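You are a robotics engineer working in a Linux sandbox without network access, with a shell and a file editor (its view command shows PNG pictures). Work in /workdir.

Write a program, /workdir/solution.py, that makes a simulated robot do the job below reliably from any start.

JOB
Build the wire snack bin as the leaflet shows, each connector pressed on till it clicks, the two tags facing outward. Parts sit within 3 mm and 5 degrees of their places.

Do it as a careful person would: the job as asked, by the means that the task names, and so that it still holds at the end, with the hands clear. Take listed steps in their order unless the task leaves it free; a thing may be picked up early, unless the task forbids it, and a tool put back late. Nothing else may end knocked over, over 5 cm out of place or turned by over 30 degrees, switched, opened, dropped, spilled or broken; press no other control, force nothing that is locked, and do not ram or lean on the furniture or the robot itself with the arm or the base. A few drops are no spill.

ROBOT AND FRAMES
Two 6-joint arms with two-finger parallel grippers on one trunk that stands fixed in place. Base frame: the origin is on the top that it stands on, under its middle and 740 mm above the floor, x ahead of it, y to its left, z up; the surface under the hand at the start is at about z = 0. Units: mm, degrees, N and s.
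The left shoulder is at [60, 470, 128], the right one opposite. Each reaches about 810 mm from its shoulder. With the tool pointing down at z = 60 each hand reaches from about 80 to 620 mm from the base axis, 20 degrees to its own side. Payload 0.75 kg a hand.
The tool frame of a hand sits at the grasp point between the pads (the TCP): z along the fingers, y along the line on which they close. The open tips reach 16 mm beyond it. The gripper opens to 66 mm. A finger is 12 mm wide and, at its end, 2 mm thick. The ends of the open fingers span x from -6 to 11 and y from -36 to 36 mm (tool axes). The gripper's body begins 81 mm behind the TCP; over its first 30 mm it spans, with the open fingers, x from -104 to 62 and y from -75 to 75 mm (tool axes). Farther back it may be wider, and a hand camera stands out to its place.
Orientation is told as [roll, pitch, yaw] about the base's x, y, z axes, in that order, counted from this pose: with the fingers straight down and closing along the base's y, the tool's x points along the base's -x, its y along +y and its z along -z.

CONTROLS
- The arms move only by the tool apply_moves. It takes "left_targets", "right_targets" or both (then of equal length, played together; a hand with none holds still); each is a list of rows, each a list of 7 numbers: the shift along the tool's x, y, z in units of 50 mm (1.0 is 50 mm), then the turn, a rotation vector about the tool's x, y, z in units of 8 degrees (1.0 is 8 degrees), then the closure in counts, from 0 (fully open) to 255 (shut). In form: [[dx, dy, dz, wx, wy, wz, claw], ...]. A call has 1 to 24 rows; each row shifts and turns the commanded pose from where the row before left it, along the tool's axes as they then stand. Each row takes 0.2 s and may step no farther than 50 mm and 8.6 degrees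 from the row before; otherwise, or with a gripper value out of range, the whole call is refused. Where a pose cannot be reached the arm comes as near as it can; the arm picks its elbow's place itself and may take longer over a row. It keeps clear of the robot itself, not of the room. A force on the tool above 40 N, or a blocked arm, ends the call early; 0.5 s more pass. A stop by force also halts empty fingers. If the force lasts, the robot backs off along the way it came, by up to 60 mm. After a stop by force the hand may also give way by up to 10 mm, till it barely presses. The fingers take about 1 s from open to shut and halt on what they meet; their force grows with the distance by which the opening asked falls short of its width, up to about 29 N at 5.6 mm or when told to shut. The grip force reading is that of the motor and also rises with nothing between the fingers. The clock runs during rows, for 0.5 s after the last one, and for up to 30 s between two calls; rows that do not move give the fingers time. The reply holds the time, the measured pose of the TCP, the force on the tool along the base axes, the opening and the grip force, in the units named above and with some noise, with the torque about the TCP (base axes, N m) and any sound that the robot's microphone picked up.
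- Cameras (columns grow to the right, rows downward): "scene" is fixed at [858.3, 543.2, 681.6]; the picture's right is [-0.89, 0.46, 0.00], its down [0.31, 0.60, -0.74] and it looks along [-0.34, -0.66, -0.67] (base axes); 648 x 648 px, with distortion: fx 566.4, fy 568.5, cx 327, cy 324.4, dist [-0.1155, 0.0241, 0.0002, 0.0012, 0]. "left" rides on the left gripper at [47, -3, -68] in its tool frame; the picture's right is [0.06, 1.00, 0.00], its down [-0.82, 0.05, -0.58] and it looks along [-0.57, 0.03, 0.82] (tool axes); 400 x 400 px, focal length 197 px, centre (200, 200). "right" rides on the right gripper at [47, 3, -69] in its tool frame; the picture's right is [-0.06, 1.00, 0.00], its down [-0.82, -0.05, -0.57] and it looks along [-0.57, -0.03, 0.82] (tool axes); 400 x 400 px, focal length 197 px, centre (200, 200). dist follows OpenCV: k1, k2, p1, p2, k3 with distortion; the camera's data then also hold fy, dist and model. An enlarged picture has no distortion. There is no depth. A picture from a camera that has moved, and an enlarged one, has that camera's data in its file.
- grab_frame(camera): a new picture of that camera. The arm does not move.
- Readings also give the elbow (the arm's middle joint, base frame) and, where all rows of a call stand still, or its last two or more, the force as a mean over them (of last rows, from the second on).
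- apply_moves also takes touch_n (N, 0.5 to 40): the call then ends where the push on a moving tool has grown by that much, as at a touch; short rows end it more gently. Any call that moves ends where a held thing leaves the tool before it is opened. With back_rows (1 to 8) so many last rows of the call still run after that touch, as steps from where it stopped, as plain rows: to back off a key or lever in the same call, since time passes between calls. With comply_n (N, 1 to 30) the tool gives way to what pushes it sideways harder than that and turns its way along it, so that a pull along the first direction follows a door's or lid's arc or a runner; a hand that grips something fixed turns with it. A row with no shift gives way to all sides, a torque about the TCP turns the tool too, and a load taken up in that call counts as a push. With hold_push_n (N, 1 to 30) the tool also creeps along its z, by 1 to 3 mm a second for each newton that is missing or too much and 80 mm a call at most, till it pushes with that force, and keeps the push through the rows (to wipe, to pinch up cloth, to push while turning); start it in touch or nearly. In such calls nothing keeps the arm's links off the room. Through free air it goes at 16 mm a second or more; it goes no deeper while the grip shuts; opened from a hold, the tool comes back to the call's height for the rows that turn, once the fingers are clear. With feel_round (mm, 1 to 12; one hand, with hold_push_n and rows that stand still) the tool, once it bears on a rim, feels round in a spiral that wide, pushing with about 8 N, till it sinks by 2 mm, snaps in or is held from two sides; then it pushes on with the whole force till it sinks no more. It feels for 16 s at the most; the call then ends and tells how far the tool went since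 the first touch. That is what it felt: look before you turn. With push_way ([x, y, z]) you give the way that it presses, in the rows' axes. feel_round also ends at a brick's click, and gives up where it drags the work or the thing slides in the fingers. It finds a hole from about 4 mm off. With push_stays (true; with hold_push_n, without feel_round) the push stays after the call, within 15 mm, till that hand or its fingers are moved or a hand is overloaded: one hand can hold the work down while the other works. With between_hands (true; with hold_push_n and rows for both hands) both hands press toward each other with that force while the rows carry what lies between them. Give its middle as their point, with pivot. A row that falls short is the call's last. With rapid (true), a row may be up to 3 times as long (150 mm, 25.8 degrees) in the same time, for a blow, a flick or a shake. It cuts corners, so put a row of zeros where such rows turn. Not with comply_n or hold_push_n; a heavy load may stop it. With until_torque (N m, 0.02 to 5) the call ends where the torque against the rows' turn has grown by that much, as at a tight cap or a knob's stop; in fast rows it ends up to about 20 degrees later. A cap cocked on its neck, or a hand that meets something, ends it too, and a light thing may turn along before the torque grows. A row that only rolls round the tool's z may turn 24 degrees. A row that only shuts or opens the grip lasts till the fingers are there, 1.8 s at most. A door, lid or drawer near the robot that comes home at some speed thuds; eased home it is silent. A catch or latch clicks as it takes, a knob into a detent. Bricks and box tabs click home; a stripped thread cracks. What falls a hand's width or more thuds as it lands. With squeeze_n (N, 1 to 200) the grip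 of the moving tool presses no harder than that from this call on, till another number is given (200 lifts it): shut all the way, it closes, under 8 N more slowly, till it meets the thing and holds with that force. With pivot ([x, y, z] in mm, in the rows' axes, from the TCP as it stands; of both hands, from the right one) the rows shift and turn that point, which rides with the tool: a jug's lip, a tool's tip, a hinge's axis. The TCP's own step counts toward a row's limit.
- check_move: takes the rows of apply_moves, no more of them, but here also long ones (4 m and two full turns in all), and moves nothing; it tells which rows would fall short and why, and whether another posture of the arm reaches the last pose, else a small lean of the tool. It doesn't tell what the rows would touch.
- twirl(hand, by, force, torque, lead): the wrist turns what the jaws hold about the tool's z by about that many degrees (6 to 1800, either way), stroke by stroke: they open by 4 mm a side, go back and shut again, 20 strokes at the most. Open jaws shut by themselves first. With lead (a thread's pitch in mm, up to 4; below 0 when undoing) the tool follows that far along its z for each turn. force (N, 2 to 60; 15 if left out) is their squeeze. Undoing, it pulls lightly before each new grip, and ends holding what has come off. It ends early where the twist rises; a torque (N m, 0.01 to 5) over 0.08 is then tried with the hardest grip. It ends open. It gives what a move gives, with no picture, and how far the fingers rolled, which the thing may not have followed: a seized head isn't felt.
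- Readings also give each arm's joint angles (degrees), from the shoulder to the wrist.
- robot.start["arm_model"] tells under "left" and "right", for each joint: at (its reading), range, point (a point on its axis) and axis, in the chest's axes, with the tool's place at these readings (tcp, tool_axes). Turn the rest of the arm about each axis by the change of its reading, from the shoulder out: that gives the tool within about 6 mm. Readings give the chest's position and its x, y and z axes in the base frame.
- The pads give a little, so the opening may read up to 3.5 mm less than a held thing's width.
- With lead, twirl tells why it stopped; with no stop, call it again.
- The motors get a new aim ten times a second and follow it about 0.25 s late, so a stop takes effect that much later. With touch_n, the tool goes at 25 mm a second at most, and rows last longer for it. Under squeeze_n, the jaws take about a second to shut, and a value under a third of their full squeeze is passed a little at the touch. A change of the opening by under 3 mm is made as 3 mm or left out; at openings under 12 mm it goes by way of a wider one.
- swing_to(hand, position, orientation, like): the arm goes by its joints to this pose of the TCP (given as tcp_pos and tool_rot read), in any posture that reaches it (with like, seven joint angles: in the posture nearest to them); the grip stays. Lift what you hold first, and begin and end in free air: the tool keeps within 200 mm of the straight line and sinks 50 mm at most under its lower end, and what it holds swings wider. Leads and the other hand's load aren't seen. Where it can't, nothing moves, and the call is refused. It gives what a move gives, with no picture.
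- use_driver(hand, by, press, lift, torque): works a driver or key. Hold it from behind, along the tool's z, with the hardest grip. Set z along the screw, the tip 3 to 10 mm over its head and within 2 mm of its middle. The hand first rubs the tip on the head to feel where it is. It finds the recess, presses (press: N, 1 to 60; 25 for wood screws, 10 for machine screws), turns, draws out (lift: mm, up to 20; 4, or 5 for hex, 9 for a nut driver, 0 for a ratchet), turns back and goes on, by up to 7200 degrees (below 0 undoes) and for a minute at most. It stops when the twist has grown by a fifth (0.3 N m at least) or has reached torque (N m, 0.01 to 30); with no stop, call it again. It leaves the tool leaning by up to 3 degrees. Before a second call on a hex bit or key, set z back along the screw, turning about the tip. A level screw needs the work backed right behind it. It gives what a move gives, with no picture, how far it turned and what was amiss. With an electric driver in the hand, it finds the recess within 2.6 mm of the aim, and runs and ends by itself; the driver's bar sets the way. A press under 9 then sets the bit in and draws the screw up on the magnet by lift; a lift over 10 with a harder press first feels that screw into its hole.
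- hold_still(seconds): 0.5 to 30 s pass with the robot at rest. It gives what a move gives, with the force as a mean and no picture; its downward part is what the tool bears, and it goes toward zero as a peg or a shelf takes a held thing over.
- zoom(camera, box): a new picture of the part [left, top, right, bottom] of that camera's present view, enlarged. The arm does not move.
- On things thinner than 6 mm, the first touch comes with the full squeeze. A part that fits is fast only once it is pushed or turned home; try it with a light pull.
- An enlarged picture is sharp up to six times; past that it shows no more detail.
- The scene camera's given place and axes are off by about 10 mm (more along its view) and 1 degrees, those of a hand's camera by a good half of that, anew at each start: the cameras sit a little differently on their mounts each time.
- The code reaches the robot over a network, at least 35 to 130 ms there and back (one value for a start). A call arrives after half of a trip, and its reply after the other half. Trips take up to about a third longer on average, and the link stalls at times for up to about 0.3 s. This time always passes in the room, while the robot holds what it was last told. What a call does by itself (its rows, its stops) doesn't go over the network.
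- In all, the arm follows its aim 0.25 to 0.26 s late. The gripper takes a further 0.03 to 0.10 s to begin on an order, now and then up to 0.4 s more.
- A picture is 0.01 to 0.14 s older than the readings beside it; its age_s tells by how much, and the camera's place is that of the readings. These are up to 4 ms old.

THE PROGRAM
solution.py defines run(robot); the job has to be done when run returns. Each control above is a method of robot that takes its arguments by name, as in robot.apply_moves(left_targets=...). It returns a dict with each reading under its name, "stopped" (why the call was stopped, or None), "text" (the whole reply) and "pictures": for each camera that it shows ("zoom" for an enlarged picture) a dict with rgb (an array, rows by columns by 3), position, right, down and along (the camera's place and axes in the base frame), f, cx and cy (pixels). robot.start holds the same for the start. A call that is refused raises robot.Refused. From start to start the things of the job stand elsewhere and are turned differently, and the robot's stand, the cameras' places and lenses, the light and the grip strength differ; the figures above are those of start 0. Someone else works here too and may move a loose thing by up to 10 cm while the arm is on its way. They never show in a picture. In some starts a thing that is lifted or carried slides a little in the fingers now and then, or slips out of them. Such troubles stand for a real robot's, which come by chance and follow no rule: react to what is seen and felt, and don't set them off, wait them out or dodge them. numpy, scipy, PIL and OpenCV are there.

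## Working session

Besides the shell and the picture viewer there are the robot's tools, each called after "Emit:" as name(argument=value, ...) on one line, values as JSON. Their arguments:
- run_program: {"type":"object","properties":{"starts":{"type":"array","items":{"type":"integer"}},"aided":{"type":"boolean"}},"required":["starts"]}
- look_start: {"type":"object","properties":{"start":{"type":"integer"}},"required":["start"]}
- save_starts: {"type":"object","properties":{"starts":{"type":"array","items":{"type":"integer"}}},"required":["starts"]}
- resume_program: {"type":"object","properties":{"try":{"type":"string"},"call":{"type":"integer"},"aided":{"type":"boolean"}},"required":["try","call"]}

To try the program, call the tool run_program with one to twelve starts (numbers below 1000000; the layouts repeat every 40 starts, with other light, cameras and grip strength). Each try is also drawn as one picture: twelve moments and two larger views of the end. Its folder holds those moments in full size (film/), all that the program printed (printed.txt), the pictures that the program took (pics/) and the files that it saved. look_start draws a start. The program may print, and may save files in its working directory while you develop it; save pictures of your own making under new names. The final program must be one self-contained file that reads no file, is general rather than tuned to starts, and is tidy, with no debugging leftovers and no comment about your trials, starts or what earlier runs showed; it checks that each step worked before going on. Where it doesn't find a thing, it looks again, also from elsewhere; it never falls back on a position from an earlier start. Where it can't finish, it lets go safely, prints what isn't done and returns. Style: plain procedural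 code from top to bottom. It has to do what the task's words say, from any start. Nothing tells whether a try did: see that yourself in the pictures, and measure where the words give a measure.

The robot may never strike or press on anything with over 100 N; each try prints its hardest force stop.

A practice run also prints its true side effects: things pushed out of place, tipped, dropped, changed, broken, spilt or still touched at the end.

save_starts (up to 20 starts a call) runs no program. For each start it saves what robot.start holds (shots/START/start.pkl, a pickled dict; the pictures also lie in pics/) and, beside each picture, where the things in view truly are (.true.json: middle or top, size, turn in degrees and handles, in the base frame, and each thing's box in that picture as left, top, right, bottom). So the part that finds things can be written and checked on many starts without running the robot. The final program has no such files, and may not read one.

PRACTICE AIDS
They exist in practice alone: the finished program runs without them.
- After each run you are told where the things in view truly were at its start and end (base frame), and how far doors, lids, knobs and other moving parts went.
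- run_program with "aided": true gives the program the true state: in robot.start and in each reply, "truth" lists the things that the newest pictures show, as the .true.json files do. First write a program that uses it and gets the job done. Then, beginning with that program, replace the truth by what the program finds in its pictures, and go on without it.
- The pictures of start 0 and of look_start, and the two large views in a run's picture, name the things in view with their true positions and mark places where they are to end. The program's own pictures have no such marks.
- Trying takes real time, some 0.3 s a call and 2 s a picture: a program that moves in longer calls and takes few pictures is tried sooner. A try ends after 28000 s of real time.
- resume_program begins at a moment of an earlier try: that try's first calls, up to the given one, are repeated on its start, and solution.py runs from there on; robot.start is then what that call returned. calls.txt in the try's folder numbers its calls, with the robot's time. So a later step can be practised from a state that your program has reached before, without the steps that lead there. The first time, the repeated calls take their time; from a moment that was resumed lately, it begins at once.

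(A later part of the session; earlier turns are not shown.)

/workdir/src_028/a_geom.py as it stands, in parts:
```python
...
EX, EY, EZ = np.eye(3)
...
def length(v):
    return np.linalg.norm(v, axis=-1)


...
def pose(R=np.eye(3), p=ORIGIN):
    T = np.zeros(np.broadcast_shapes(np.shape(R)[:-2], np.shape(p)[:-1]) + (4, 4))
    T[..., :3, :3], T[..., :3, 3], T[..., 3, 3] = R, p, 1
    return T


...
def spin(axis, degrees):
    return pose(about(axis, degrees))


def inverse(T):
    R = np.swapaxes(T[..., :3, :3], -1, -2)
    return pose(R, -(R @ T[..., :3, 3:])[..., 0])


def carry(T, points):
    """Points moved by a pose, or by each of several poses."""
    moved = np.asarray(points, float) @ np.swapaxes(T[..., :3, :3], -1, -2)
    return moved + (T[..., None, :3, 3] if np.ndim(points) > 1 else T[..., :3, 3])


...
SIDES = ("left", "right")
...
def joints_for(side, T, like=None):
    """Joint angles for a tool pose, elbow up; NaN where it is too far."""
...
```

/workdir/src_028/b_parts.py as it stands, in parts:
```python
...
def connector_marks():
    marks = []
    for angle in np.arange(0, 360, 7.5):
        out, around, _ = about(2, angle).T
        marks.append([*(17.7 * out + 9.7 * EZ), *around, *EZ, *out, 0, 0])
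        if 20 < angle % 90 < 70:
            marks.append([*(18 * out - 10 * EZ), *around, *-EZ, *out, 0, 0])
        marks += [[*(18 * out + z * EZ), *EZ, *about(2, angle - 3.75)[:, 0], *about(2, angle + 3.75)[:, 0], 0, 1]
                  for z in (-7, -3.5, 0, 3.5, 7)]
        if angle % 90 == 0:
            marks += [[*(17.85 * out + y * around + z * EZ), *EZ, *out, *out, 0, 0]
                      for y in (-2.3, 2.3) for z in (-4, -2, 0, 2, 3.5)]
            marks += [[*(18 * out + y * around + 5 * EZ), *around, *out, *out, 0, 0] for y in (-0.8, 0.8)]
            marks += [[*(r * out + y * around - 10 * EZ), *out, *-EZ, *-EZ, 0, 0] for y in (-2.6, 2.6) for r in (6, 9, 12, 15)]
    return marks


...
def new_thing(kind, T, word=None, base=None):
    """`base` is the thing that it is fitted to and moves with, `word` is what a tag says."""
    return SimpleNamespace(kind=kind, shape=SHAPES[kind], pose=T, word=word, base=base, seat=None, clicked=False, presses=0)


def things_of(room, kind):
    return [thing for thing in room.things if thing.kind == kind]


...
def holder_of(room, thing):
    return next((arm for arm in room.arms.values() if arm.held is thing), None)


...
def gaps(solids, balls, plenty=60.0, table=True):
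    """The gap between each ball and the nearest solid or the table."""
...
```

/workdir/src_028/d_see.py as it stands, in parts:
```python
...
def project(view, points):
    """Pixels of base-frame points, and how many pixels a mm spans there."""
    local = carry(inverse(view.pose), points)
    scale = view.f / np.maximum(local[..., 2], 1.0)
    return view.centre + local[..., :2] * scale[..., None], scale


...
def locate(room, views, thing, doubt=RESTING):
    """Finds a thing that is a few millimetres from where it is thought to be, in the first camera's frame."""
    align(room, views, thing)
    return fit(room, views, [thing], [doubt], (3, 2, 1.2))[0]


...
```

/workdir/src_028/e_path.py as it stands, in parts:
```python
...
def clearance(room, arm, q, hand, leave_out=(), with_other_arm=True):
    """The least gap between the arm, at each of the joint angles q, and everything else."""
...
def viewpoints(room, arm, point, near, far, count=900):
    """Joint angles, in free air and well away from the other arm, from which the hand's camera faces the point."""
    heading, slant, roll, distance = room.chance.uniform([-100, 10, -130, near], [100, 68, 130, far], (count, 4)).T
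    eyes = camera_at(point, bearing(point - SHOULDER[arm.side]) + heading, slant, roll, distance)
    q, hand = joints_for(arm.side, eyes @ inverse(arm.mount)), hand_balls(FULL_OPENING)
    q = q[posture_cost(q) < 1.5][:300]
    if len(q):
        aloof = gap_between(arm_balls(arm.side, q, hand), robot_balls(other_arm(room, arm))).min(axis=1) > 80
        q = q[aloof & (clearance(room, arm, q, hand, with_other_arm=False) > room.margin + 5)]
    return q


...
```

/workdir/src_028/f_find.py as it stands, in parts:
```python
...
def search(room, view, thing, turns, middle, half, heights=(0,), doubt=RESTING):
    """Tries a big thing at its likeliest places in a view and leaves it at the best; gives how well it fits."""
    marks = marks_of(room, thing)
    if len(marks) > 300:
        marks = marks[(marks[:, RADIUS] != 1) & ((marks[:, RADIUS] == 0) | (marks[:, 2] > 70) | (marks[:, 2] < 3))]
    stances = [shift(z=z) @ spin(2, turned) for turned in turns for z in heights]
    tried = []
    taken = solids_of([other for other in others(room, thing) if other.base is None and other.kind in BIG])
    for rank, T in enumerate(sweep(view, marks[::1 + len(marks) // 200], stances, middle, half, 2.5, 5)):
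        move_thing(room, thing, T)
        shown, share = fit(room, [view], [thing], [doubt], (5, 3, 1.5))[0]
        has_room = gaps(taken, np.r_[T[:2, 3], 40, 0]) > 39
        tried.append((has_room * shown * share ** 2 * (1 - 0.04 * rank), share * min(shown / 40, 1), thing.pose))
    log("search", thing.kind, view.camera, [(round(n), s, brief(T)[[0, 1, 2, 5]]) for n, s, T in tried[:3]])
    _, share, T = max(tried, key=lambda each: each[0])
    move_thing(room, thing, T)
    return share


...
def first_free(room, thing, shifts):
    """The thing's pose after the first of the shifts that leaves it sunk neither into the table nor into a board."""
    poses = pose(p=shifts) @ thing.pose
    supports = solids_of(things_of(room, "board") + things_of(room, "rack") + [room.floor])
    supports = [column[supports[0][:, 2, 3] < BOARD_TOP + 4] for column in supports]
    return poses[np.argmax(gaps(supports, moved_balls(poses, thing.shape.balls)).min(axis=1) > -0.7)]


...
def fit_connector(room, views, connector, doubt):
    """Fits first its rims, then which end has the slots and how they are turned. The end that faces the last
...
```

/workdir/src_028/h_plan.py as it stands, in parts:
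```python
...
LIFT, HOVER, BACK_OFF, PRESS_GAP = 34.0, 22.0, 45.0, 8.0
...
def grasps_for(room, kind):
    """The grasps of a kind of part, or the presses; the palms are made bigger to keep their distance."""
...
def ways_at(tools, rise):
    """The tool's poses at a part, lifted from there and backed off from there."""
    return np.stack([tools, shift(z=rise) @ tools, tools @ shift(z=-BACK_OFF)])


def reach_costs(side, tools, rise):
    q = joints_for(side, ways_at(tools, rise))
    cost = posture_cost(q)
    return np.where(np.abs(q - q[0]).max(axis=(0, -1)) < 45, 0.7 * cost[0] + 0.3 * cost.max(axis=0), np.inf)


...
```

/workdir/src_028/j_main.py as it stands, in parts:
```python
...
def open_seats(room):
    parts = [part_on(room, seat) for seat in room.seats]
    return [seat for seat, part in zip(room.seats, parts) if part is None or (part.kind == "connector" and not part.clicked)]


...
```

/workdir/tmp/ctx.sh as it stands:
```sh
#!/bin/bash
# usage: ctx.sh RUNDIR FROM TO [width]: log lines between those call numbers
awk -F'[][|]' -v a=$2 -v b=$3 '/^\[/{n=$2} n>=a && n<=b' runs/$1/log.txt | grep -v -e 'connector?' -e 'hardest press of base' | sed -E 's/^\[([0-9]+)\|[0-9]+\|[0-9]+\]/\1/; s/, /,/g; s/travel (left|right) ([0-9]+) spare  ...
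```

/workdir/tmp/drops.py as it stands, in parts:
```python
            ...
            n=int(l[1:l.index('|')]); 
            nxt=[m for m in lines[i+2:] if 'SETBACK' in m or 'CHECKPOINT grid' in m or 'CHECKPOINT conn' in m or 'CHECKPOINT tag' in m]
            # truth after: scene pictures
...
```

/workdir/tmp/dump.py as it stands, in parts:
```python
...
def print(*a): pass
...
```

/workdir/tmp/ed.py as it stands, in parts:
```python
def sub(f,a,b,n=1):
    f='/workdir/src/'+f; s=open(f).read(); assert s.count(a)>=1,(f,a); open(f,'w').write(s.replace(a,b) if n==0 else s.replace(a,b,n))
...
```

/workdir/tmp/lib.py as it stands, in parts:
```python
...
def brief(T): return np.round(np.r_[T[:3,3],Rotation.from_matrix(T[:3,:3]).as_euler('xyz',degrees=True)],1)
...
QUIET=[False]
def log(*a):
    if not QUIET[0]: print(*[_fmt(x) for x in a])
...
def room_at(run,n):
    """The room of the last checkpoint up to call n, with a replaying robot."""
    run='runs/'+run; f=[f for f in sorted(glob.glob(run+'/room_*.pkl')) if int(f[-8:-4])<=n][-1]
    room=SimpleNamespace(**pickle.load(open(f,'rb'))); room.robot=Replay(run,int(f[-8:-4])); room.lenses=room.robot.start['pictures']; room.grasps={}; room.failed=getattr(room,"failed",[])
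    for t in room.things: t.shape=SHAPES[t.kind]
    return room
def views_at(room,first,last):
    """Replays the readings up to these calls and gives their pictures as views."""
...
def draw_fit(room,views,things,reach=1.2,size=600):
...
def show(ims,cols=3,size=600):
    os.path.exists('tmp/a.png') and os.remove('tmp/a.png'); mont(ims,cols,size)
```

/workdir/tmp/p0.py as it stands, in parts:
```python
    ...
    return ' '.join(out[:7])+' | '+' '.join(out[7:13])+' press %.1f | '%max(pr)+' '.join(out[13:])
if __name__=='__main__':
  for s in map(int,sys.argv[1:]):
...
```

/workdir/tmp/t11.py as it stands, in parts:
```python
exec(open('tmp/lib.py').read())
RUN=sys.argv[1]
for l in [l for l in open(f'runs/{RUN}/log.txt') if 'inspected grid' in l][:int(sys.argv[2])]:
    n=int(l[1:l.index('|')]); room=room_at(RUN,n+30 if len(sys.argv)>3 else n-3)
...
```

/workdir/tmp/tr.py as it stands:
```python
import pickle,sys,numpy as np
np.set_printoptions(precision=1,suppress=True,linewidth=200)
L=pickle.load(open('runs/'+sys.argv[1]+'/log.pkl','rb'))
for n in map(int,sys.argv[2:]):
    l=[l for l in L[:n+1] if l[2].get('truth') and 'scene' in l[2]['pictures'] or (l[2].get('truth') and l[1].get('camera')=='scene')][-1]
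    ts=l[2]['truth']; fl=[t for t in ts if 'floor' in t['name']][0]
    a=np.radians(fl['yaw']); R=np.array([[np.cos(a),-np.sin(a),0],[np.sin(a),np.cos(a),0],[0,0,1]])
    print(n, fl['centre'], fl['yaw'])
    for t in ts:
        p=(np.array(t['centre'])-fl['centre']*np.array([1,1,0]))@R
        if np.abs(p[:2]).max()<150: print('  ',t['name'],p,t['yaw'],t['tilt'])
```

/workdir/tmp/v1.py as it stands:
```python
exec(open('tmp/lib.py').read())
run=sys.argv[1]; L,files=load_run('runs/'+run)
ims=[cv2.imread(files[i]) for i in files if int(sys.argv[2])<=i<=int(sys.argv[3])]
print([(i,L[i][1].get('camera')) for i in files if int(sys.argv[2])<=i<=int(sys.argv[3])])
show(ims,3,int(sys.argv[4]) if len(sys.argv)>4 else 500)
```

```bash
cd /workdir && python3 tmp/tr.py 028_start5 1033 | cut -c1-70; tmp/ctx.sh 028_start5 960 1033 190 | grep "seen conn\|inspected\|STEP"; python3 tmp/tr.py 028_start18 1037 | cut -c1-70 | grep -v grid;  tmp/ctx.sh 028_start18 940 1037 190 | grep "seen conn\|inspected\|STEP"; python3 tmp/v1.py 028_start5 1030 1033 450
```

```text
1033 [518.0, 66.0, 10.0] -93.0
   wire bin floor [ 0.  0. 10.] -93.0 0
   wire grid [-61.8 -63.3  63. ] -93.0 180
   wire grid [ 63.3 -61.8  63. ] 47.0 90
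   wire grid [-125.1   -0.6   63. ] -3.0 180
   wire grid [ 1.   0.1 63. ] -3.0 180
   wire grid [125.1   0.6  63. ] 50.0 90
   wire grid [-62.4  62.8  63. ] -93.0 179
   wire grid [62.8 62.4 63. ] -133.0 90
   slotted connector [ -0.3  63.1 131. ] -99.0 179
   slotted connector [124.9  62.6 116. ] 177.0 0
   slotted connector [125.4 -61.5 116. ] -3.0 0
964 STEP hand over connector right
969   seen connector 236 0.6 [440.5,-4.3,293.2,136.9,51.1,-146.8] ['off',[-0.5,-0.3,-0.8],'yaw',-146.76,-21.0,'tilt',117.29,63]
974   seen connector 317 0.68 [440.0,-5.0,295.1,136.9,51.4,-147.3] ['off',[-0.0,-0.0,-0.9],'yaw',-147.27,-21.0,'tilt',117.05,63]
987 STEP fit connector left
992   seen connector 194 0.76 [578.5,64.5,178.4,0.6,0.0,-3.2] ['off',[-0.5,1.5,0.4],'yaw',-3.25,-94.0,'tilt',0.59,180]
997   seen connector 178 0.74 [578.6,63.9,137.8,1.3,1.2,-3.5] ['off',[-0.4,1.9,-0.2],'yaw',-3.53,-94.0,'tilt',1.8,178]
1033   seen connector 175 0.74 [580.8,64.8,131.1,0.4,0.2,-7.8] ['off',[-0.2,1.8,0.1],'yaw',-7.82,-99.0,'tilt',0.42,179]
1037 [514.0, -6.0, 10.0] -113.0
   wire bin floor [ 0.  0. 10.] -113.0 0
   slotted connector [ -0.6  62.8 131. ] 153.0 180
   slotted connector [125.2 -62.  116. ] 67.0 0
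   slotted connector [125.4  63.  116. ] 157.0 0
948   inspected connector True [370.2,12.5,8.6,-1.0,1.1,1.8] ['off',[2.2,-5.5,-1.4],'yaw',1.77,-179.0,'tilt',1.49,180]
948 STEP pick connector right
954   seen connector 259 0.77 [369.6,15.9,9.2,0.7,0.6,0.9] ['off',[1.6,-2.1,-0.8],'yaw',0.89,-179.0,'tilt',0.89,180]
964 STEP put down connector right
968   seen connector 178 0.68 [348.7,-152.8,43.8,-0.4,0.2,60.2] ['off',[0.7,-2.8,-0.2],'yaw',60.16,-119.0,'tilt',0.44,179]
982   inspected connector True [350.1,-148.8,10.2,-0.0,0.7,-30.5] ['off',[1.1,-1.8,0.2],'yaw',-30.49,-120.0,'tilt',0.66,180]
982 STEP pick connector right
986   seen connector 175 0.74 [350.3,-150.3,10.0,-1.6,1.2,-31.2] ['off',[1.3,-3.3,-0.0],'yaw',-31.24,-120.0,'tilt',2.0,180]
995 STEP fit connector right
1001   seen connector 169 0.78 [575.3,-32.8,176.2,-0.1,-1.8,-113.5] ['off',[1.3,-1.8,-0.8],'yaw',-113.48,158.0,'tilt',1.77,179]
1008   seen connector 170 0.81 [573.8,-33.7,137.2,0.4,0.2,-113.5] ['off',[0.8,-2.7,-0.8],'yaw',-113.5,159.0,'tilt',0.44,179]
1037   seen connector 160 0.8 [573.4,-32.5,130.6,0.2,-0.0,-118.9] ['off',[1.4,-2.5,-0.4],'yaw',-118.87,153.0,'tilt',0.18,180]
[(1031, 'left'), (1032, 'scene'), (1033, 'right')]
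```

View /workdir/tmp/a.png

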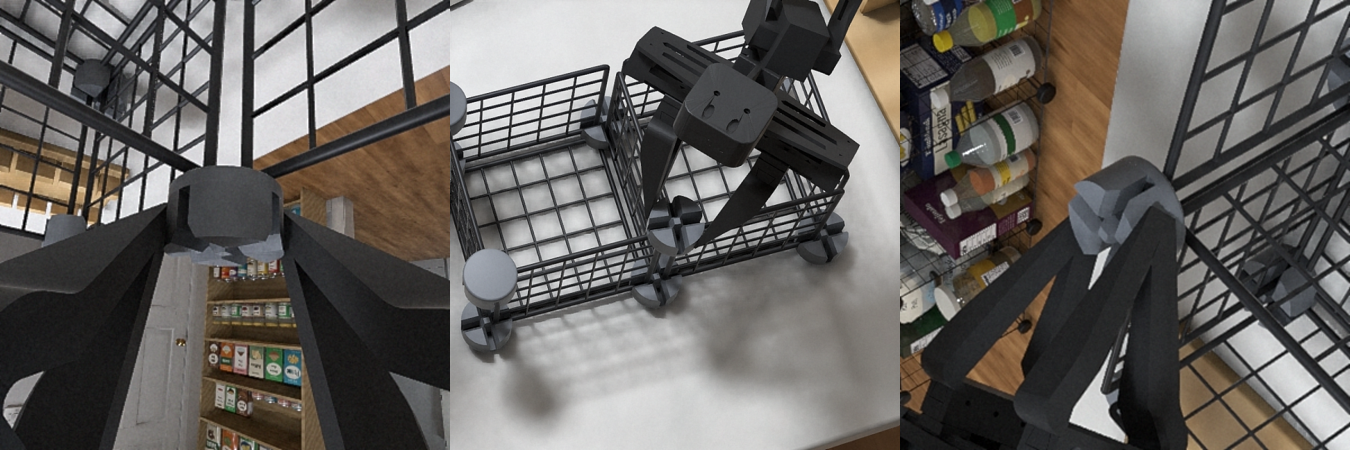

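```bash
cd /workdir && grep -B1 "inspected connector" runs/028_start18/log.txt runs/028_start5/log.txt | grep -v "^--" | grep -B1 "180\]\|17[0-9]\]" | sed -E 's/runs.028_//; s/log.txt.\[([0-9]+)\|[0-9]+\|[0-9]+\]/\1/; s/, /,/g' | cut -c1-190 | head -8; cat > tmp/t12.py <<'E'
exec(open('tmp/lib.py').read())
RUN,n=sys.argv[1],int(sys.argv[2]); room=room_at(RUN,n-3); views=views_at(room,n-1,n)
l=[l for l in open(f'runs/{RUN}/log.txt') if l.startswith(f'[{n}|') and 'inspected' in l][0]; b=eval(l[l.index('[',l.index('inspected')):l.index(']',l.index('inspected'))+1])
room.things=[t for t in room.things if t.kind!='connector' or t.seat]
c=new_thing('connector',pose(Rotation.from_euler('xyz',b[3:],degrees=True).as_matrix(),b[:3])); room.things.append(c)
print(locate(room,views,c,(3,3,3,2,2,2))); ims=draw_fit(room,views,[c])
c.pose=c.pose@spin(0,180); print(locate(room,views,c,(3,3,3,2,2,2))); ims+=draw_fit(room,views,[c])
show([im[150:450,150:450] for im in ims],4,400)
E
python3 tmp/t12.py 028_start18 948
```

```text
start18/948    flips [[22.4,168,0.82],[-24.9,207,0.59],[-44.16,162,0.41],[-84.5,219,0.32],[23.4,168,0.82],[-5.9,207,0.69]]
start18/948   inspected connector True [370.2,12.5,8.6,-1.0,1.1,1.8] ['off',[2.2,-5.5,-1.4],'yaw',1.77,-179.0,'tilt',1.49,180]
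start18/982    flips [[11.2,144,0.76],[-11.2,186,0.66],[-38.05,127,0.39],[-53.49,145,0.34],[12.2,144,0.76],[-10.9,187,0.66]]
start18/982   inspected connector True [350.1,-148.8,10.2,-0.0,0.7,-30.5] ['off',[1.1,-1.8,0.2],'yaw',-30.49,-120.0,'tilt',0.66,180]
start18/1307    flips [[20.8,176,0.8],[2.0,220,0.72],[-65.11,199,0.37],[-60.81,198,0.4],[20.8,176,0.8],[2.0,220,0.72]]
start18/1307   inspected connector True [374.4,-465.8,11.8,-0.8,-0.2,-8.6] ['off',[-1.6,-1.8,1.8],'yaw',-8.62,171.0,'tilt',0.8,180]
start18/1343    flips [[15.8,176,0.77],[-4.0,220,0.7],[-55.28,198,0.41],[-56.17,197,0.42],[15.8,176,0.77],[-3.0,220,0.7]]
start18/1343   inspected connector True [384.0,-441.8,11.3,-1.0,-0.1,-2.3] ['off',[-1.0,-1.8,1.3],'yaw',-2.34,178.0,'tilt',0.96,180]
(168, np.float64(0.8154761904761905))
(207, np.float64(0.6908212560386473))
```

View /workdir/tmp/a.png

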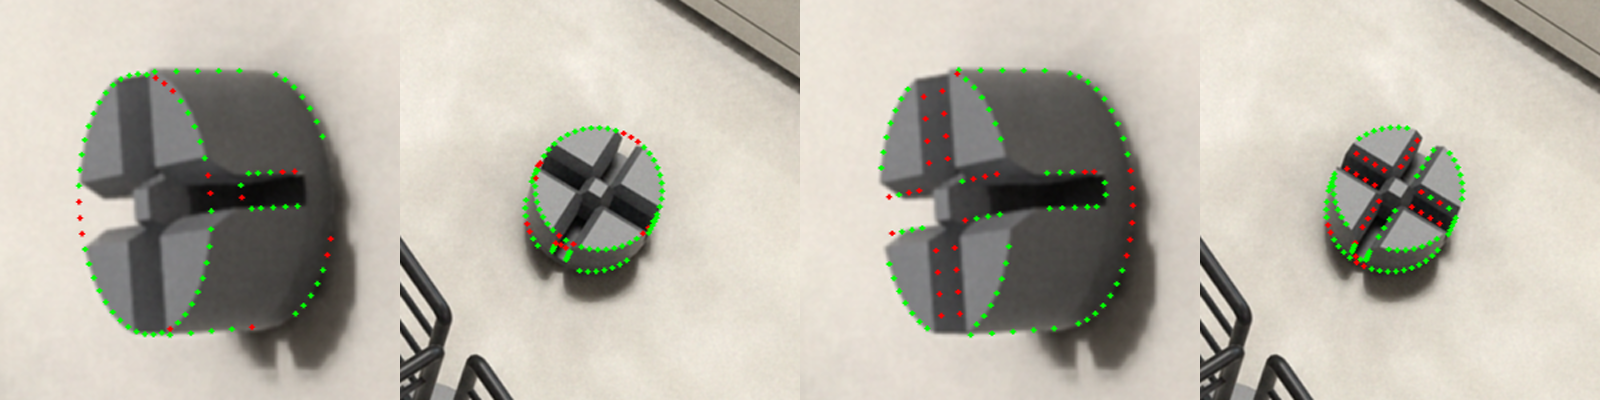

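```bash
cd /workdir && cat > tmp/e1.py <<'E'
exec(open('tmp/ed.py').read())
sub('b_parts.py','for y in (-2.6, 2.6) for r in (6, 9, 12, 15)]','for y in (-4.3, 4.3) for r in (7, 10, 13, 16)]')
sub('f_find.py','''has_room = gaps(taken, np.r_[T[:2, 3], 40, 0]) > 39''','''has_room = gaps(taken, np.r_[T[:2, 3], 10, 0], table=False) > 8''')
sub('e_path.py','''        q = q[aloof & (clearance(room, arm, q, hand, with_other_arm=False) > room.margin + 5)]''','''        gap = clearance(room, arm, q, hand, with_other_arm=False)
        q = q[aloof & (gap > np.clip(gap.max() - 10, 15, room.margin + 5))]''')
E
python3 tmp/e1.py; python3 tmp/t12.py 028_start18 948; cat > tmp/t10.py <<'E'
# replay of all connector inspections
exec(open('tmp/lib.py').read()); QUIET[0]=True
for RUN in sorted(glob.glob('runs/'+sys.argv[1]+'*')):
    RUN=RUN[5:]; out=[]
    for l in open(f'runs/{RUN}/log.txt'):
        if 'inspected connector' in l:
            n=int(l[1:l.index('|')]); room=room_at(RUN,n-3)
            if room.robot.L[n-1][0]!='zoom': continue
            views=views_at(room,n-1,n); got=np.array(eval(l[l.index('[',l.index('inspected')):l.index(']',l.index('inspected'))+1]))
            room.things=[t for t in room.things if t.kind!='connector' or length(t.pose[:3,3]-got[:3])>25]
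            c=new_thing('connector',pose(Rotation.from_euler('xyz',got[3:],degrees=True).as_matrix(),got[:3])); room.things.append(c)
            ts=[t for t in room.robot.L[n][2]['truth'] if 'connector' in t['name']]; t=min(ts,key=lambda t:length(t['centre']-got[:3]))
            shown,share=fit_connector(room,views,c,(6,6,6,6,6))
            out.append('%.2f/%d/%d/%.0f'%(share,np.degrees(np.arccos(c.pose[2,2])),t['tilt'],length(c.pose[:3,3]-t['centre'])))
    if out: print(RUN,' '.join(out),flush=True)
E
python3 tmp/t10.py 028
```

```text
(168, np.float64(0.8154761904761905))
(207, np.float64(0.8743961352657005))
028_start14 0.84/1/0/5 0.94/1/0/5 0.95/0/0/5 0.90/1/0/5 0.92/1/0/4 0.93/0/0/5 0.91/19/21/5 0.88/0/0/4 0.93/0/0/5 0.88/1/0/6 0.93/1/0/5 0.29/88/0/165 0.29/68/0/165 0.62/11/0/119 0.58/73/0/91 0.18/9/0/518 0.51/153/0/687 0.92/90/0/794 0.00/0/0/650
028_start15 0.95/19/21/3 1.00/1/0/3 0.97/0/0/3 0.99/0/0/4 0.95/0/0/4 0.93/0/0/3 0.89/89/90/8 0.92/0/0/4 0.81/0/0/3 0.92/0/0/3 0.92/1/0/3 0.93/0/0/3 0.37/9/0/21 0.14/21/0/112 0.50/24/0/141 0.53/20/0/106 0.52/35/0/78
028_start18 0.94/1/0/4 0.90/0/0/3 0.97/0/0/4 0.99/0/0/4 0.91/0/0/4 0.92/0/0/5 0.88/179/180/5 0.91/179/180/2 0.90/179/180/3 0.89/179/180/1 0.91/0/0/3 0.98/0/0/4 0.95/0/0/4 0.98/1/0/5 0.96/0/0/3 0.96/0/0/3 0.96/0/0/3 0.94/0/0/3 0.95/0/0/3 0.94/0/0/3 0.95/0/0/3 0.96/1/0/4 0.96/0/0/3 0.93/0/0/3
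028_start5 0.95/0/0/2 0.96/0/0/7 0.97/0/0/2 0.87/89/90/3 0.94/179/180/2 0.91/0/0/4 0.89/0/0/3 0.96/0/0/3 0.52/11/133/23 0.60/1/0/86 0.54/27/133/20 0.60/2/133/28 0.84/89/90/3 0.42/4/0/90 0.74/177/0/101 0.62/12/0/88 0.57/40/0/84 0.71/0/0/78
```

View /workdir/tmp/a.png

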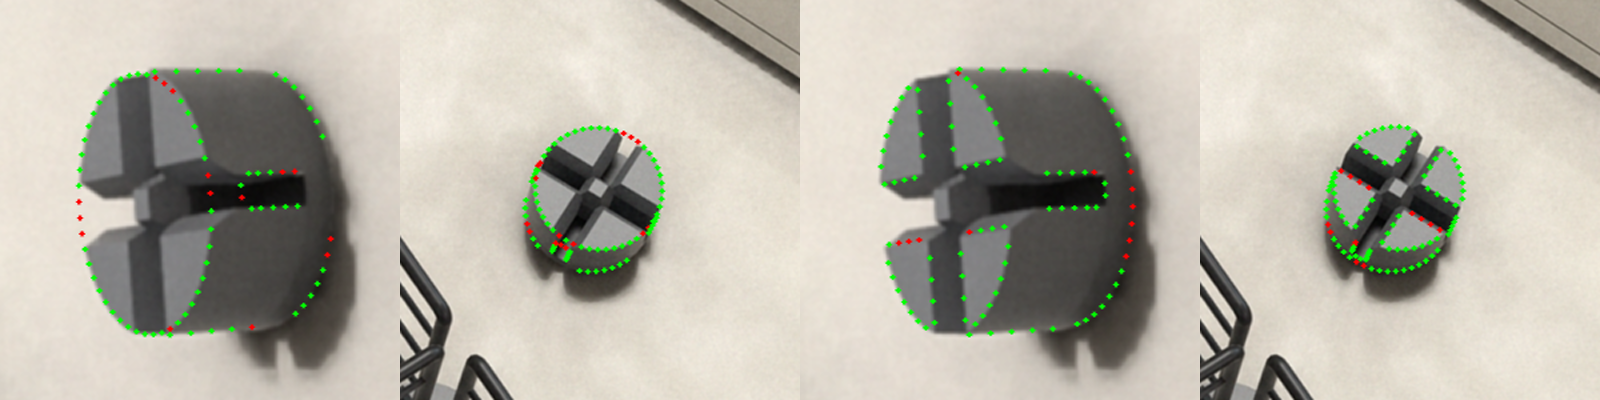

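```bash
cd /workdir && tmp/ctx.sh 028_start0 297 560 175 | grep -v "travel\|vantage\|wiry\|search\|CHECKP\|trials\|there?\|seen floor\|seen rack" | cut -c1-175 | head -48
```

```text
297 CHAOS grid [433.7,-233.2,251.5,-45.2,58.0,103.7]
298   TEXT apply_moves ['heard: thud']
299 SETBACK dropped on purpose
299 FORGET grid [434.6,-232.3,252.1,-45.8,58.0,103.4]
308   seated grid 284 0.89 [0.8,-0.4,-0.9] 0.25 ['off',[6.3,9.5,3.6],'yaw',-100.35,158.0,'tilt',0.44,90]
308   seated grid 341 0.97 [0.4,-0.1,-0.8] 0.15 ['off',[5.8,7.6,2.4],'yaw',-100.31,-11.0,'tilt',0.35,90]
308   seated grid 416 0.88 [-1.4,-0.2,-0.9] 1.88 ['off',[8.2,6.2,3.3],'yaw',-10.33,-11.0,'tilt',2.2,2]
308 STEP straighten right [-11.2,0.0,49.5,180.0,0.0,180.0]
320   shut 5.4 for 1.8 [0.0,0.8,1.7]
320 SETBACK the fingers do not have the grid as they should
334   seated grid 261 0.88 [0.4,-0.3,-0.7] 0.09 ['off',[8.0,5.9,2.6],'yaw',-101.43,-10.0,'tilt',0.37,90]
334   seated grid 319 0.98 [0.2,-0.0,-0.7] 0.12 ['off',[7.2,5.8,1.9],'yaw',-101.48,156.0,'tilt',0.41,90]
334   seated grid 419 0.89 [-1.4,0.0,-0.8] 1.79 ['off',[8.1,4.4,3.1],'yaw',-11.47,-12.0,'tilt',2.17,2]
334 STEP straighten right [-11.2,0.0,49.5,180.0,0.0,180.0]
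347   shut 4.1 for 1.8 [0.8,0.9,-3.1]
354   seated grid 325 0.94 [-0.4,-0.1,-0.9] 0.7 ['off',[8.7,6.7,-0.4],'yaw',-16.09,-17.0,'tilt',0.92,1]
367 grid? [[8.82,29,0.93,[438.5,-194.9,42.0,-50.4,20.2,-37.4]],[0.4,16,0.62,[425.6,-188.0,78.3,-56.8,-14.9,11.1]],[-0.6,16,0.56,[431.0,-120.4,117.1,-169.9,-68.8,-133.3]]]
368 grid? [[-5.0,15,0.27,[565.6,160.5,104.1,4.2,32.6,59.4]],[-8.2,17,0.12,[530.2,94.0,91.5,-17.4,26.9,-118.4]],[-12.2,32,0.22,[537.6,104.8,103.8,70.4,71.9,143.3]]]
370 grid? [[-8.2,22,0.23,[486.1,174.4,55.9,36.7,0.9,169.5]],[-10.2,32,0.28,[437.5,231.4,53.2,-110.3,54.6,162.4]],[-15.8,53,0.3,[509.9,200.8,100.7,-128.8,-33.7,137.6]]]
371 grid? [[6.2,33,0.79,[551.9,344.0,97.7,-158.7,-3.9,179.7]],[6.0,15,1.0,[624.2,350.5,115.7,-140.5,53.9,-144.7]],[5.8,32,0.78,[588.6,335.4,71.3,122.2,67.1,-55.0]]]
373 grid? [[4.0,10,1.0,[350.0,-275.5,45.3,-58.3,16.6,-34.9]],[1.2,13,0.69,[388.2,-251.9,67.8,-89.2,34.0,-98.4]],[-4.2,27,0.44,[388.9,-247.1,69.7,-116.6,-24.1,130.7]]]
374 grid? [[1.6,14,0.71,[431.8,-121.8,105.8,-5.9,41.0,52.5]],[0.4,21,0.62,[459.0,-182.3,63.1,57.2,-15.9,141.7]],[-4.6,31,0.45,[442.4,-146.2,77.3,-38.9,-79.7,96.0]]]
376 grid? [[6.8,17,1.0,[770.9,-95.4,115.1,179.8,10.7,-91.2]],[4.0,10,1.0,[778.1,-67.6,135.7,-179.8,37.3,83.3]],[3.4,21,0.76,[770.7,-92.8,131.5,-4.6,84.8,-96.6]]]
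377 grid? [[0.6,14,0.64,[429.5,-123.9,108.7,-7.2,57.9,50.1]],[-0.6,26,0.58,[421.7,-189.4,53.0,-84.1,37.1,-90.0]],[-1.8,13,0.46,[500.4,-222.2,39.7,-67.8,32.3,-66.0]]]
379 grid? [[3.0,10,0.9,[381.5,-242.4,69.8,-124.6,-8.3,158.2]],[1.0,15,0.67,[414.0,-174.4,109.7,-8.3,70.2,48.5]],[0.8,22,0.64,[381.3,-279.3,46.2,-125.4,4.5,176.4]]]
380 grid? [[1.0,30,0.63,[422.9,-135.6,73.6,60.0,-27.2,129.9]],[-5.2,32,0.44,[418.7,-141.7,84.6,9.9,67.2,-115.0]],[-6.0,15,0.2,[421.4,-169.7,83.3,177.7,62.7,56.7]]]
384 grid? [[47.2,128,0.97,[418.2,-196.7,56.2,-8.6,-0.3,-9.7]],[-0.6,16,0.56,[380.0,-212.6,67.2,157.7,-43.4,-172.0]],[-1.0,25,0.56,[384.8,-216.5,86.2,-160.3,-22.9,-15.9]]]
387 grid? [[120.4,311,0.99,[418.3,-196.7,58.2,-8.3,0.0,-9.8]],[120.4,311,0.99,[418.3,-196.7,58.2,-8.3,0.0,-9.8]],[-26.8,78,0.26,[437.7,-148.1,125.0,37.7,-84.2,-157.8]]]
387   inspected grid True [418.3,-196.7,58.2,-8.3,0.0,-9.8] ['off',[9.3,6.3,0.2],'yaw',-9.82,-100.0,'tilt',8.26,90]
387 plan grid cost 4.36 of 9 [[418.3,-196.7,58.2,-8.3,0.0,-9.8],['right',26,[-11.2,0.0,49.5,180.0,0.0,180.0]],['left',287,[14.5,0.0,-48.6,0.0,30.0,180.0]],[524.3,-82.6,63.0,11
387 STEP pick grid right
391   seen grid 338 0.95 [418.3,-196.2,59.8,-8.6,0.2,-9.8] ['off',[9.3,6.8,1.8],'yaw',-9.79,-100.0,'tilt',8.56,90]
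402   shut 1.0 for 1.8 [0.5,-0.2,-0.3]
405 plan grid cost 3.23 of 8 [['right',26,[-11.7,-0.0,49.8,180.0,0.0,180.0]],['left',162,[48.6,0.0,8.0,0.0,-60.0,0.0]],[524.3,-82.6,63.0,-179.8,-0.1,164.0]]
405 STEP hand over grid right
410   seen grid 319 0.99 [440.8,-61.8,286.6,-28.5,-27.6,104.0] ['off',[6.8,4.2,-0.4],'yaw',104.05,54.0,'tilt',38.83,118]
414   seen grid 324 0.98 [441.7,-61.7,286.6,-28.4,-27.6,104.1] ['off',[7.7,3.3,-0.4],'yaw',104.07,54.0,'tilt',38.8,118]
421   shut 1.4 for 1.8 [-0.7,1.4,-0.6]
428 plan grid cost 1.76 of 8 [['left',162,[47.7,-0.0,8.8,0.0,-60.0,0.0]],[524.3,-82.6,63.0,-179.8,-0.1,164.0]]
428 STEP fit grid left
433   seen grid 315 0.97 [503.2,-52.7,107.9,-179.2,-0.4,164.1] ['off',[6.2,6.3,-0.1],'yaw',164.11,48.0,'tilt',179.07,90]
438   seen grid 278 0.91 [523.4,-83.2,85.1,179.8,-0.3,163.9] ['off',[6.4,6.8,0.1],'yaw',163.93,-9.0,'tilt',179.65,90]
451   twist 0 0.39
454   seen grid 253 0.87 [523.6,-83.1,62.3,179.9,0.2,164.0] ['off',[6.6,6.9,-0.7],'yaw',164.04,-169.0,'tilt',179.79,90]
454   lowered [0.1,0.1,-0.7] 0.16
461   seated grid 282 0.89 [0.2,0.2,-0.8] 0.12 ['off',[6.6,6.5,-1.0],'yaw',-15.97,73.0,'tilt',0.15,90]
463 plan grid cost 4.12 of 9 [[568.3,-352.1,66.8,-0.2,-0.7,88.2],['right',42,[9.5,0.0,49.3,180.0,15.0,180.0]],['left',416,[-47.6,0.0,-15.8,0.0,45.0,0.0]],[557.9,36.9,63.0,56.9
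463 STEP pick grid right
```

View /workdir/runs/028_start0/film.png

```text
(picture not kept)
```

```bash
cd /workdir && grep -n "SETBACK" runs/028_start0/log.txt | cut -c1-70 | head -6; tmp/ctx.sh 028_start0 545 760 175 | grep -v "vantage\|wiry\|CHECKP\|trials\|there?\|seen floor\|seen rack\|grid?" | tail -42 | head -36
```

```text
226:[299|731|84] SETBACK dropped on purpose
241:[320|761|87] SETBACK the fingers do not have the grid as they shou
383:[567|1111|121] SETBACK a grid does not sit right
532:[799|1535|173] SETBACK the grid does not go onto its seat
542:[810|1594|175] SETBACK the floor is not to be seen
550:[817|1616|177] SETBACK the floor is not to be seen
575   seated grid 343 0.88 [0.3,0.2,-0.8] 0.29 ['off',[8.1,6.3,2.3],'yaw',-15.81,2.0,'tilt',0.31,90]
575 STEP straighten left [6.6,0.0,47.6,180.0,45.0,180.0]
575 travel left 2 6.3 [535.6,44.1,144.8,-179.5,44.9,164.2]
589   shut 1.4 for 1.8 [1.6,0.5,0.7]
596   seated grid 285 1.0 [0.2,-0.2,-0.7] 0.14 ['off',[4.7,6.5,-0.5],'yaw',-16.24,73.0,'tilt',0.15,90]
597 travel left 2 3.0 [350.0,500.0,290.0,180.0,40.0,112.0]
601 travel right 1 38.0 [452.3,-366.9,180.1,136.2,16.2,-157.5]
605 FORGET grid [488.8,-203.0,63.1,1.0,1.7,-14.0]
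630 travel right 1 12.79 [320.8,-237.4,251.0,147.7,-5.4,127.6]
634 travel right 1 13.88 [350.0,-500.0,290.0,-180.0,40.0,-112.0]
636 travel left 1 38.0 [526.4,349.0,277.2,155.6,-26.9,-7.5]
641 travel left 1 29.88 [335.4,39.5,253.5,-149.0,-36.9,-67.7]
647 travel left 2 36.0 [350.0,500.0,290.0,180.0,40.0,112.0]
650 travel right 1 38.0 [381.0,-484.6,260.4,152.1,-41.4,108.9]
654 travel right 1 38.0 [350.0,-500.0,290.0,-180.0,40.0,-112.0]
656 travel left 2 38.0 [323.9,219.9,148.3,133.5,13.5,174.7]
660 travel left 1 38.0 [350.0,500.0,290.0,180.0,40.0,112.0]
662 travel right 2 38.0 [500.9,-382.8,256.7,-169.3,-53.1,76.1]
667 travel right 1 38.0 [350.0,-500.0,290.0,-180.0,40.0,-112.0]
669 travel left 1 13.39 [327.3,220.0,190.7,-151.5,-63.6,-34.8]
674 travel left 2 0.29 [398.0,231.7,179.2,-132.1,3.8,171.9]
679 travel left 1 38.0 [350.0,500.0,290.0,180.0,40.0,112.0]
681 travel right 1 38.0 [432.3,-450.6,226.1,176.0,-44.1,74.1]
685 travel right 1 38.0 [350.0,-500.0,290.0,-180.0,40.0,-112.0]
687 travel left 1 38.0 [441.4,700.1,138.6,108.7,-40.5,13.8]
692 plan grid cost 2.68 of 9 [[605.0,-352.0,66.9,-0.4,-1.1,88.2],['right',445,[-48.6,0.0,14.4,180.0,-60.0,0.0]],[488.3,-203.5,63.3,120.7,90.0,-75.5]]
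692 STEP pick grid right
692 travel left 1 38.0 [350.0,500.0,290.0,180.0,40.0,112.0]
695 travel right 1 3.0 [601.9,-440.3,101.2,179.2,-61.1,88.9]
699   seen grid 252 0.87 [605.0,-351.6,67.0,0.0,-0.1,88.4] ['off',[11.0,8.4,0.0],'yaw',88.35,88.0,'tilt',0.07,0]
705   shut 1.4 for 1.8 [0.6,0.4,0.2]
708 plan grid cost 1.46 of 8 [['right',445,[-49.1,-0.0,14.2,180.0,-60.0,0.0]],[488.3,-203.5,63.3,120.7,90.0,-75.5]]
708 STEP fit grid right
708 travel right 3 3.0 [457.6,-228.9,156.4,-180.0,30.0,163.8]
709 travel left 1 38.0 [500.1,25.4,258.2,130.7,10.9,25.0]
713   seen grid 355 0.98 [470.6,-231.5,107.6,40.0,89.9,-156.3] ['off',[8.6,6.5,0.6],'yaw',-156.3,118.0,'tilt',89.9,90]
```

```bash
cd /workdir && tmp/ctx.sh 028_start0 556 567 170 | grep "seated\|travel"; tmp/ctx.sh 028_start0 600 612 170 | grep "there\|grid?" | head -4; python3 tmp/tr.py 028_start0 560 | cut -c1-60;  tmp/ctx.sh 028_start0 714 805 140 | grep "twist\|lowered\|travel"
```

```text
559   seated grid 195 0.86 [0.3,-0.1,-0.8] 0.33 ['off',[9.3,5.6,2.4],'yaw',-106.49,-175.0,'tilt',0.34,90]
559   seated grid 196 0.95 [-0.1,-0.1,-0.7] 0.36 ['off',[7.2,7.1,1.7],'yaw',-106.52,-175.0,'tilt',0.5,90]
559   seated grid 422 0.16 [0.1,-0.6,-0.5] 2.28 ['off',[13.6,-52.7,48.3],'yaw',-14.44,-28.0,'tilt',1.57,92]
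559   seated grid 426 0.92 [-1.9,-0.1,-0.6] 2.0 ['off',[7.0,6.2,1.6],'yaw',-16.19,-107.0,'tilt',2.36,90]
559   seated grid 334 0.87 [0.2,0.2,-0.8] 0.2 ['off',[8.0,6.1,2.2],'yaw',-15.95,2.0,'tilt',0.39,90]
559 travel right 1 37.96 [442.1,-363.6,129.8,113.1,0.7,-178.9]
563   seated grid 408 0.13 [-1.4,-0.1,0.1] 3.62 ['off',[13.5,-50.6,45.9],'yaw',-14.35,-28.0,'tilt',3.31,92]
563 travel right 1 38.0 [443.1,-332.2,144.6,129.9,15.9,-170.4]
567   seated grid 415 0.14 [0.1,-0.4,-0.6] 2.92 ['off',[12.8,-52.0,45.1],'yaw',-14.01,-28.0,'tilt',1.98,92]
567 travel right 1 38.0 [350.0,-500.0,290.0,-180.0,40.0,-112.0]
605   there? grid 402 0.17 [491.0,-208.4,56.6,0.5,0.8,-14.4]
606   there? grid 141 0.9 [604.9,-352.0,66.0,-0.4,-1.1,88.2]
607   there? grid 102 0.98 [641.4,-355.5,65.7,0.2,-0.2,88.3]
608   there? connector 84 0.92 [684.0,127.6,10.0,0.2,-0.6,-31.9]
560 [517.0, -90.0, 10.0] -107.0
   wire bin floor [ 0.  0. 10.] -107.0 0
   wire grid [-127.2   -1.2   63. ] -107.0 90
   wire grid [ 0.  0. 63.] 2.0 90
   wire grid [ 70.3 -21.4  18. ] -28.0 92
   wire grid [-63.   62.3  63. ] -175.0 90
   wire grid [61.6 61.7 63. ] -175.0 90
730   twist 0 6.47
735   twist 0 6.29
739   lowered [0.0,-0.4,4.7] 0.62
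763   twist 0 0.28
766   lowered [1.4,-1.7,6.6] 1.56
788   twist 0 7.82
792   twist 0 6.6
796   lowered [0.4,-0.8,5.7] 0.67
801 travel left 1 38.0 [350.0,500.0,290.0,180.0,40.0,112.0]
803 travel right 1 3.0 [350.0,-500.0,290.0,-180.0,40.0,-112.0]
```

```bash
cd /workdir && tmp/ctx.sh 028_start7 292 345 150 | grep "STEP\|shut\|SETB\|inspected" | head -8; cat > tmp/t13.py <<'E'
exec(open('tmp/lib.py').read())
RUN=sys.argv[1]; n=[int(l[1:l.index('|')]) for l in open(f'runs/{RUN}/log.txt') if 'SETBACK no grasp' in l][int(sys.argv[2])]
room=room_at(RUN,n); room.unrest=0
print(brief(room.floor.pose))
for c in things_of(room,'connector'):
    if c.seat is None:
        print(brief(c.pose), 'in floor', carry(inverse(room.floor.pose),c.pose[:3,3]))
        g=grasps_for(room,'connector'); T=first_free(room,c,np.outer(np.arange(0,16,.5),EZ))
        for side in SIDES:
            tools=T@g.pose; cost=reach_costs(side,tools,LIFT)+g.cost; ok=np.isfinite(cost)
            if ok.any():
                q=joints_for(side,ways_at(tools[ok],LIFT)); cl=clearance(room,room.arms[side],q,g.hand[ok],[c],False)
                k=np.argsort(-cl.min(axis=0))[:3]; print(side,ok.sum(),cl[:,k].T,cost[ok][k],[brief(p)[3:] for p in g.pose[ok][k]])
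print([ (s.kind,s.place[:3,3]) for s in open_seats(room)][:3])
E
python3 tmp/t13.py 028_start18 0 | cut -c1-250; python3 tmp/t13.py 028_start5 0 | cut -c1-250;  python3 tmp/t13.py 028_start15 0 | cut -c1-250
```

```text
294 SETBACK dropped on purpose
303 STEP straighten right [14.4,0.0,48.6,180.0,-30.0,180.0]
317   shut 6.2 for 1.8 [0.2,-0.2,0.2]
317 SETBACK the fingers do not have the grid as they should
332 STEP straighten left [-12.9,0.0,49.3,180.0,15.0,180.0]
342   shut 6.4 for 1.8 [0.6,0.0,0.4]
342 SETBACK the fingers do not have the grid as they should
[ 516.2   -9.8   -1.6    0.     0.2 -113. ]
[575.8 351.6   5.2  -0.8   3.9 -25.1] in floor [-355.9  -86.6    5.4]
left 71 [[ 6.9 40.9 51.8]
 [ 6.9 40.9 51.8]
 [ 6.6 40.6 51.5]] [1.3 0.5 0.5] [array([180.,   0.,  33.]), array([-180.,    0., -147.]), array([180.,   0.,  45.])]
[432.4 353.    1.9   2.9   2.2  35.4] in floor [-301.1 -219.1    2.3]
left 84 [[-6.  21.6 30.3]
 [-6.3 21.4 32.3]
 [-6.4 12.4 18.9]] [0.3 0.  0.6] [array([180.,   0., 123.]), array([180.,   0., 135.]), array([-180.,   15., -123.])]
[ 582.5  232.5   10.1   -0.3   -2.1 -127.3] in floor [-248.9  -33.8   10.6]
left 68 [[ 6.6 40.6 51.6]
 [ 6.6 40.6 51.6]
 [ 6.5 40.5 51.5]] [6.2 6.3 5.9] [array([-180.,    0., -147.]), array([180.,   0.,  33.]), array([-180.,    0., -135.])]
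[ 555.8 -186.4    9.4    0.1   -0.7  -22.3] in floor [147.  105.6  11.6]
right 46 [[-1.6 23.5 15.8]
 [-2.5 20.1 15.4]
 [-3.  12.3 22.9]] [0.6 1.5 0.7] [array([180.,  28., -57.]), array([180.,  28., -45.]), array([180.,  15., -57.])]
[('connector', array([  0. ,  62.5, 116. ])), ('connector', array([  0. , -62.5, 116. ])), ('connector', array([-125. ,   62.5,  116. ]))]
[518.   66.8  -0.3  -0.4  -0.1 -92.3]
[483.4 217.   32.   -0.5 -16.4  -9.2] in floor [-148.6  -40.8   32.4]
left 82 [[ 1.3  3.3 29. ]
 [-1.4 -1.5 28. ]
 [-1.4 -1.5 28.9]] [2.  1.3 1.5] [array([180.,  28., 123.]), array([-180.,  -58., -123.]), array([180.,  58.,  57.])]
[450.3 -53.8   8.7   1.9   0.5  -2.5] in floor [123.3 -62.9   8.3]
left 13 [[-17.1  -9.8  -2. ]
 [-18.4 -14.4  -5.1]
 [-18.6 -10.2  -8. ]] [1.8 1.7 2.5] [array([180.,  50., 147.]), array([180., -40., -45.]), array([180.,  58., 147.])]
right 45 [[-3.4  5.3 12.4]
 [-0.7  5.4 -3.8]
 [-8.8  3.4 20. ]] [2.1 2.9 0.3] [array([-180.,   40., -147.]), array([-180.,   50., -147.]), array([-180.,   28., -135.])]
[('connector', array([  0. , -62.5, 116. ])), ('connector', array([-125. ,   62.5,  116. ])), ('tag', array([ 62.5, -62.5, 111. ]))]
[ 452.4  110.9    1.1   -0.1    0.  -169.2]
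[376.3  83.5  13.4  -0.5  -0.4  24.9] in floor [79.8 12.6 12.4]
left 80 [[-19.5  -9.7 -10.1]
 [-19.7 -11.2  -8.1]
 [-19.8 -10.9 -15.5]] [0.7 0.4 0.7] [array([180.,  15., -33.]), array([180.,   0.,  57.]), array([-180.,   15., -123.])]
right 14 [[-14.2 -18.7  -7. ]
 [-15.4 -20.6  -5.9]
 [-18.  -22.4  -6.7]] [1.8 2.2 1.8] [array([180., -50.,  57.]), array([-180.,   58., -123.]), array([ 180.,   50., -123.])]
[('connector', array([-125. ,  -62.5,  116. ])), ('tag', array([ 62.5, -62.5, 111. ])), ('tag', array([-62.5, -62.5, 111. ]))]
```

```bash
cd /workdir && cat > tmp/t14.py <<'E'
exec(open('tmp/lib.py').read()); QUIET[0]=True
CASES=[('028_start10',934),('028_start17',460),('028_start0',605),('028_start16',413),('028_start19',329),('028_start7',292),('028_start0',297)]
def case_views(RUN,n,count=9):
    """Wide views taken while searching after call n, with the room and the true middle of the missing grid."""
    lines=open(f'runs/{RUN}/log.txt').read().split('\n'); num=lambda l:int(l[1:l.index('|')])
    ws=sorted({num(l) for l in lines if ' wiry ' in l and num(l)>n}); nxt=[num(l) for l in lines if 'CHECKPOINT' in l and ws and num(l)>ws[0]]
    if not ws: return None
    room=room_at(RUN,nxt[0]); R=room.robot; L=R.L
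    if nxt[0]-ws[0]>110 or len(things_of(room,'grid'))==7:
        room=room_at(RUN,ws[0]); R=room.robot; room.things=[t for t in room.things if not holder_of(room,t)]
        if RUN=='028_start0' and n==605: room.things=[t for t in room.things if not(t.kind=='grid' and t.base is None)]
    for a in room.arms.values(): a.held=None
    R.at=n; out=[]
    for k in ws:
        if k>nxt[0] or len(out)>=count: break
        first=[l for l in lines if l.startswith(f'[{k}|')][0]
        if 'grid?' in first: continue
        out.append((k,views_at(room,k,k)[0]))
    ts=[t for k in range(n,ws[0]+1) if L[k][2]['pictures'] for t in L[k][2].get('truth',[]) if 'grid' in t['name'] and k>n+3]
    ts=[t for t in ts if min(length(g.pose[:3,3]-t['centre']) for g in things_of(room,'grid'))>17]
    return room,out,(ts[-1] if ts else None)
if __name__=='__main__':
    ims=[]
    for RUN,n in CASES:
        c=case_views(RUN,n)
        if not c: print(RUN,'none'); continue
        room,out,t=c; print(RUN,n,len(things_of(room,'grid')),[(k,v.camera[0]) for k,v in out],t and (t['centre'],t['tilt']))
        if t:
            v=out[0][1]; p,s=project(v,np.array(t['centre'])); r=int(110*s); im=cv2.getRectSubPix(np.clip(v.rgb[:,:,::-1],0,255).astype(np.uint8),(2*r,2*r),tuple(map(float,p))); ims.append(im)
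    show(ims,4,380)
E
python3 tmp/t14.py
```

```text
028_start10 934 6 [(1030, 's'), (1033, 's'), (1036, 's'), (1039, 's'), (1042, 's'), (1048, 'l'), (1052, 'l'), (1057, 'l'), (1063, 'r')] ([565.0, 125.0, 34.0], 109)
028_start17 460 6 [(481, 's'), (484, 's'), (487, 's'), (490, 's'), (493, 's'), (497, 'l'), (502, 'l'), (507, 'l'), (514, 'r')] ([285.0, -61.0, 48.0], 144)
028_start0 605 6 [(616, 's'), (619, 's'), (622, 's'), (625, 's'), (628, 's'), (632, 'r'), (639, 'l'), (645, 'l'), (652, 'r')] ([476.0, -151.0, 18.0], 92)
028_start16 413 6 [(437, 's'), (440, 's'), (443, 's'), (446, 's'), (449, 's'), (453, 'l'), (458, 'l'), (462, 'l'), (468, 'r')] ([350.0, 112.0, 49.0], 55)
028_start19 329 6 [(351, 's'), (354, 's'), (357, 's'), (360, 's'), (363, 's'), (368, 'l'), (373, 'l'), (378, 'l'), (385, 'r')] ([554.0, 1.0, 16.0], 80)
028_start7 none
028_start0 297 6 [(366, 's'), (369, 's'), (372, 's'), (375, 's'), (378, 's'), (383, 'r')] ([596.0, -48.0, 63.0], 90)
```

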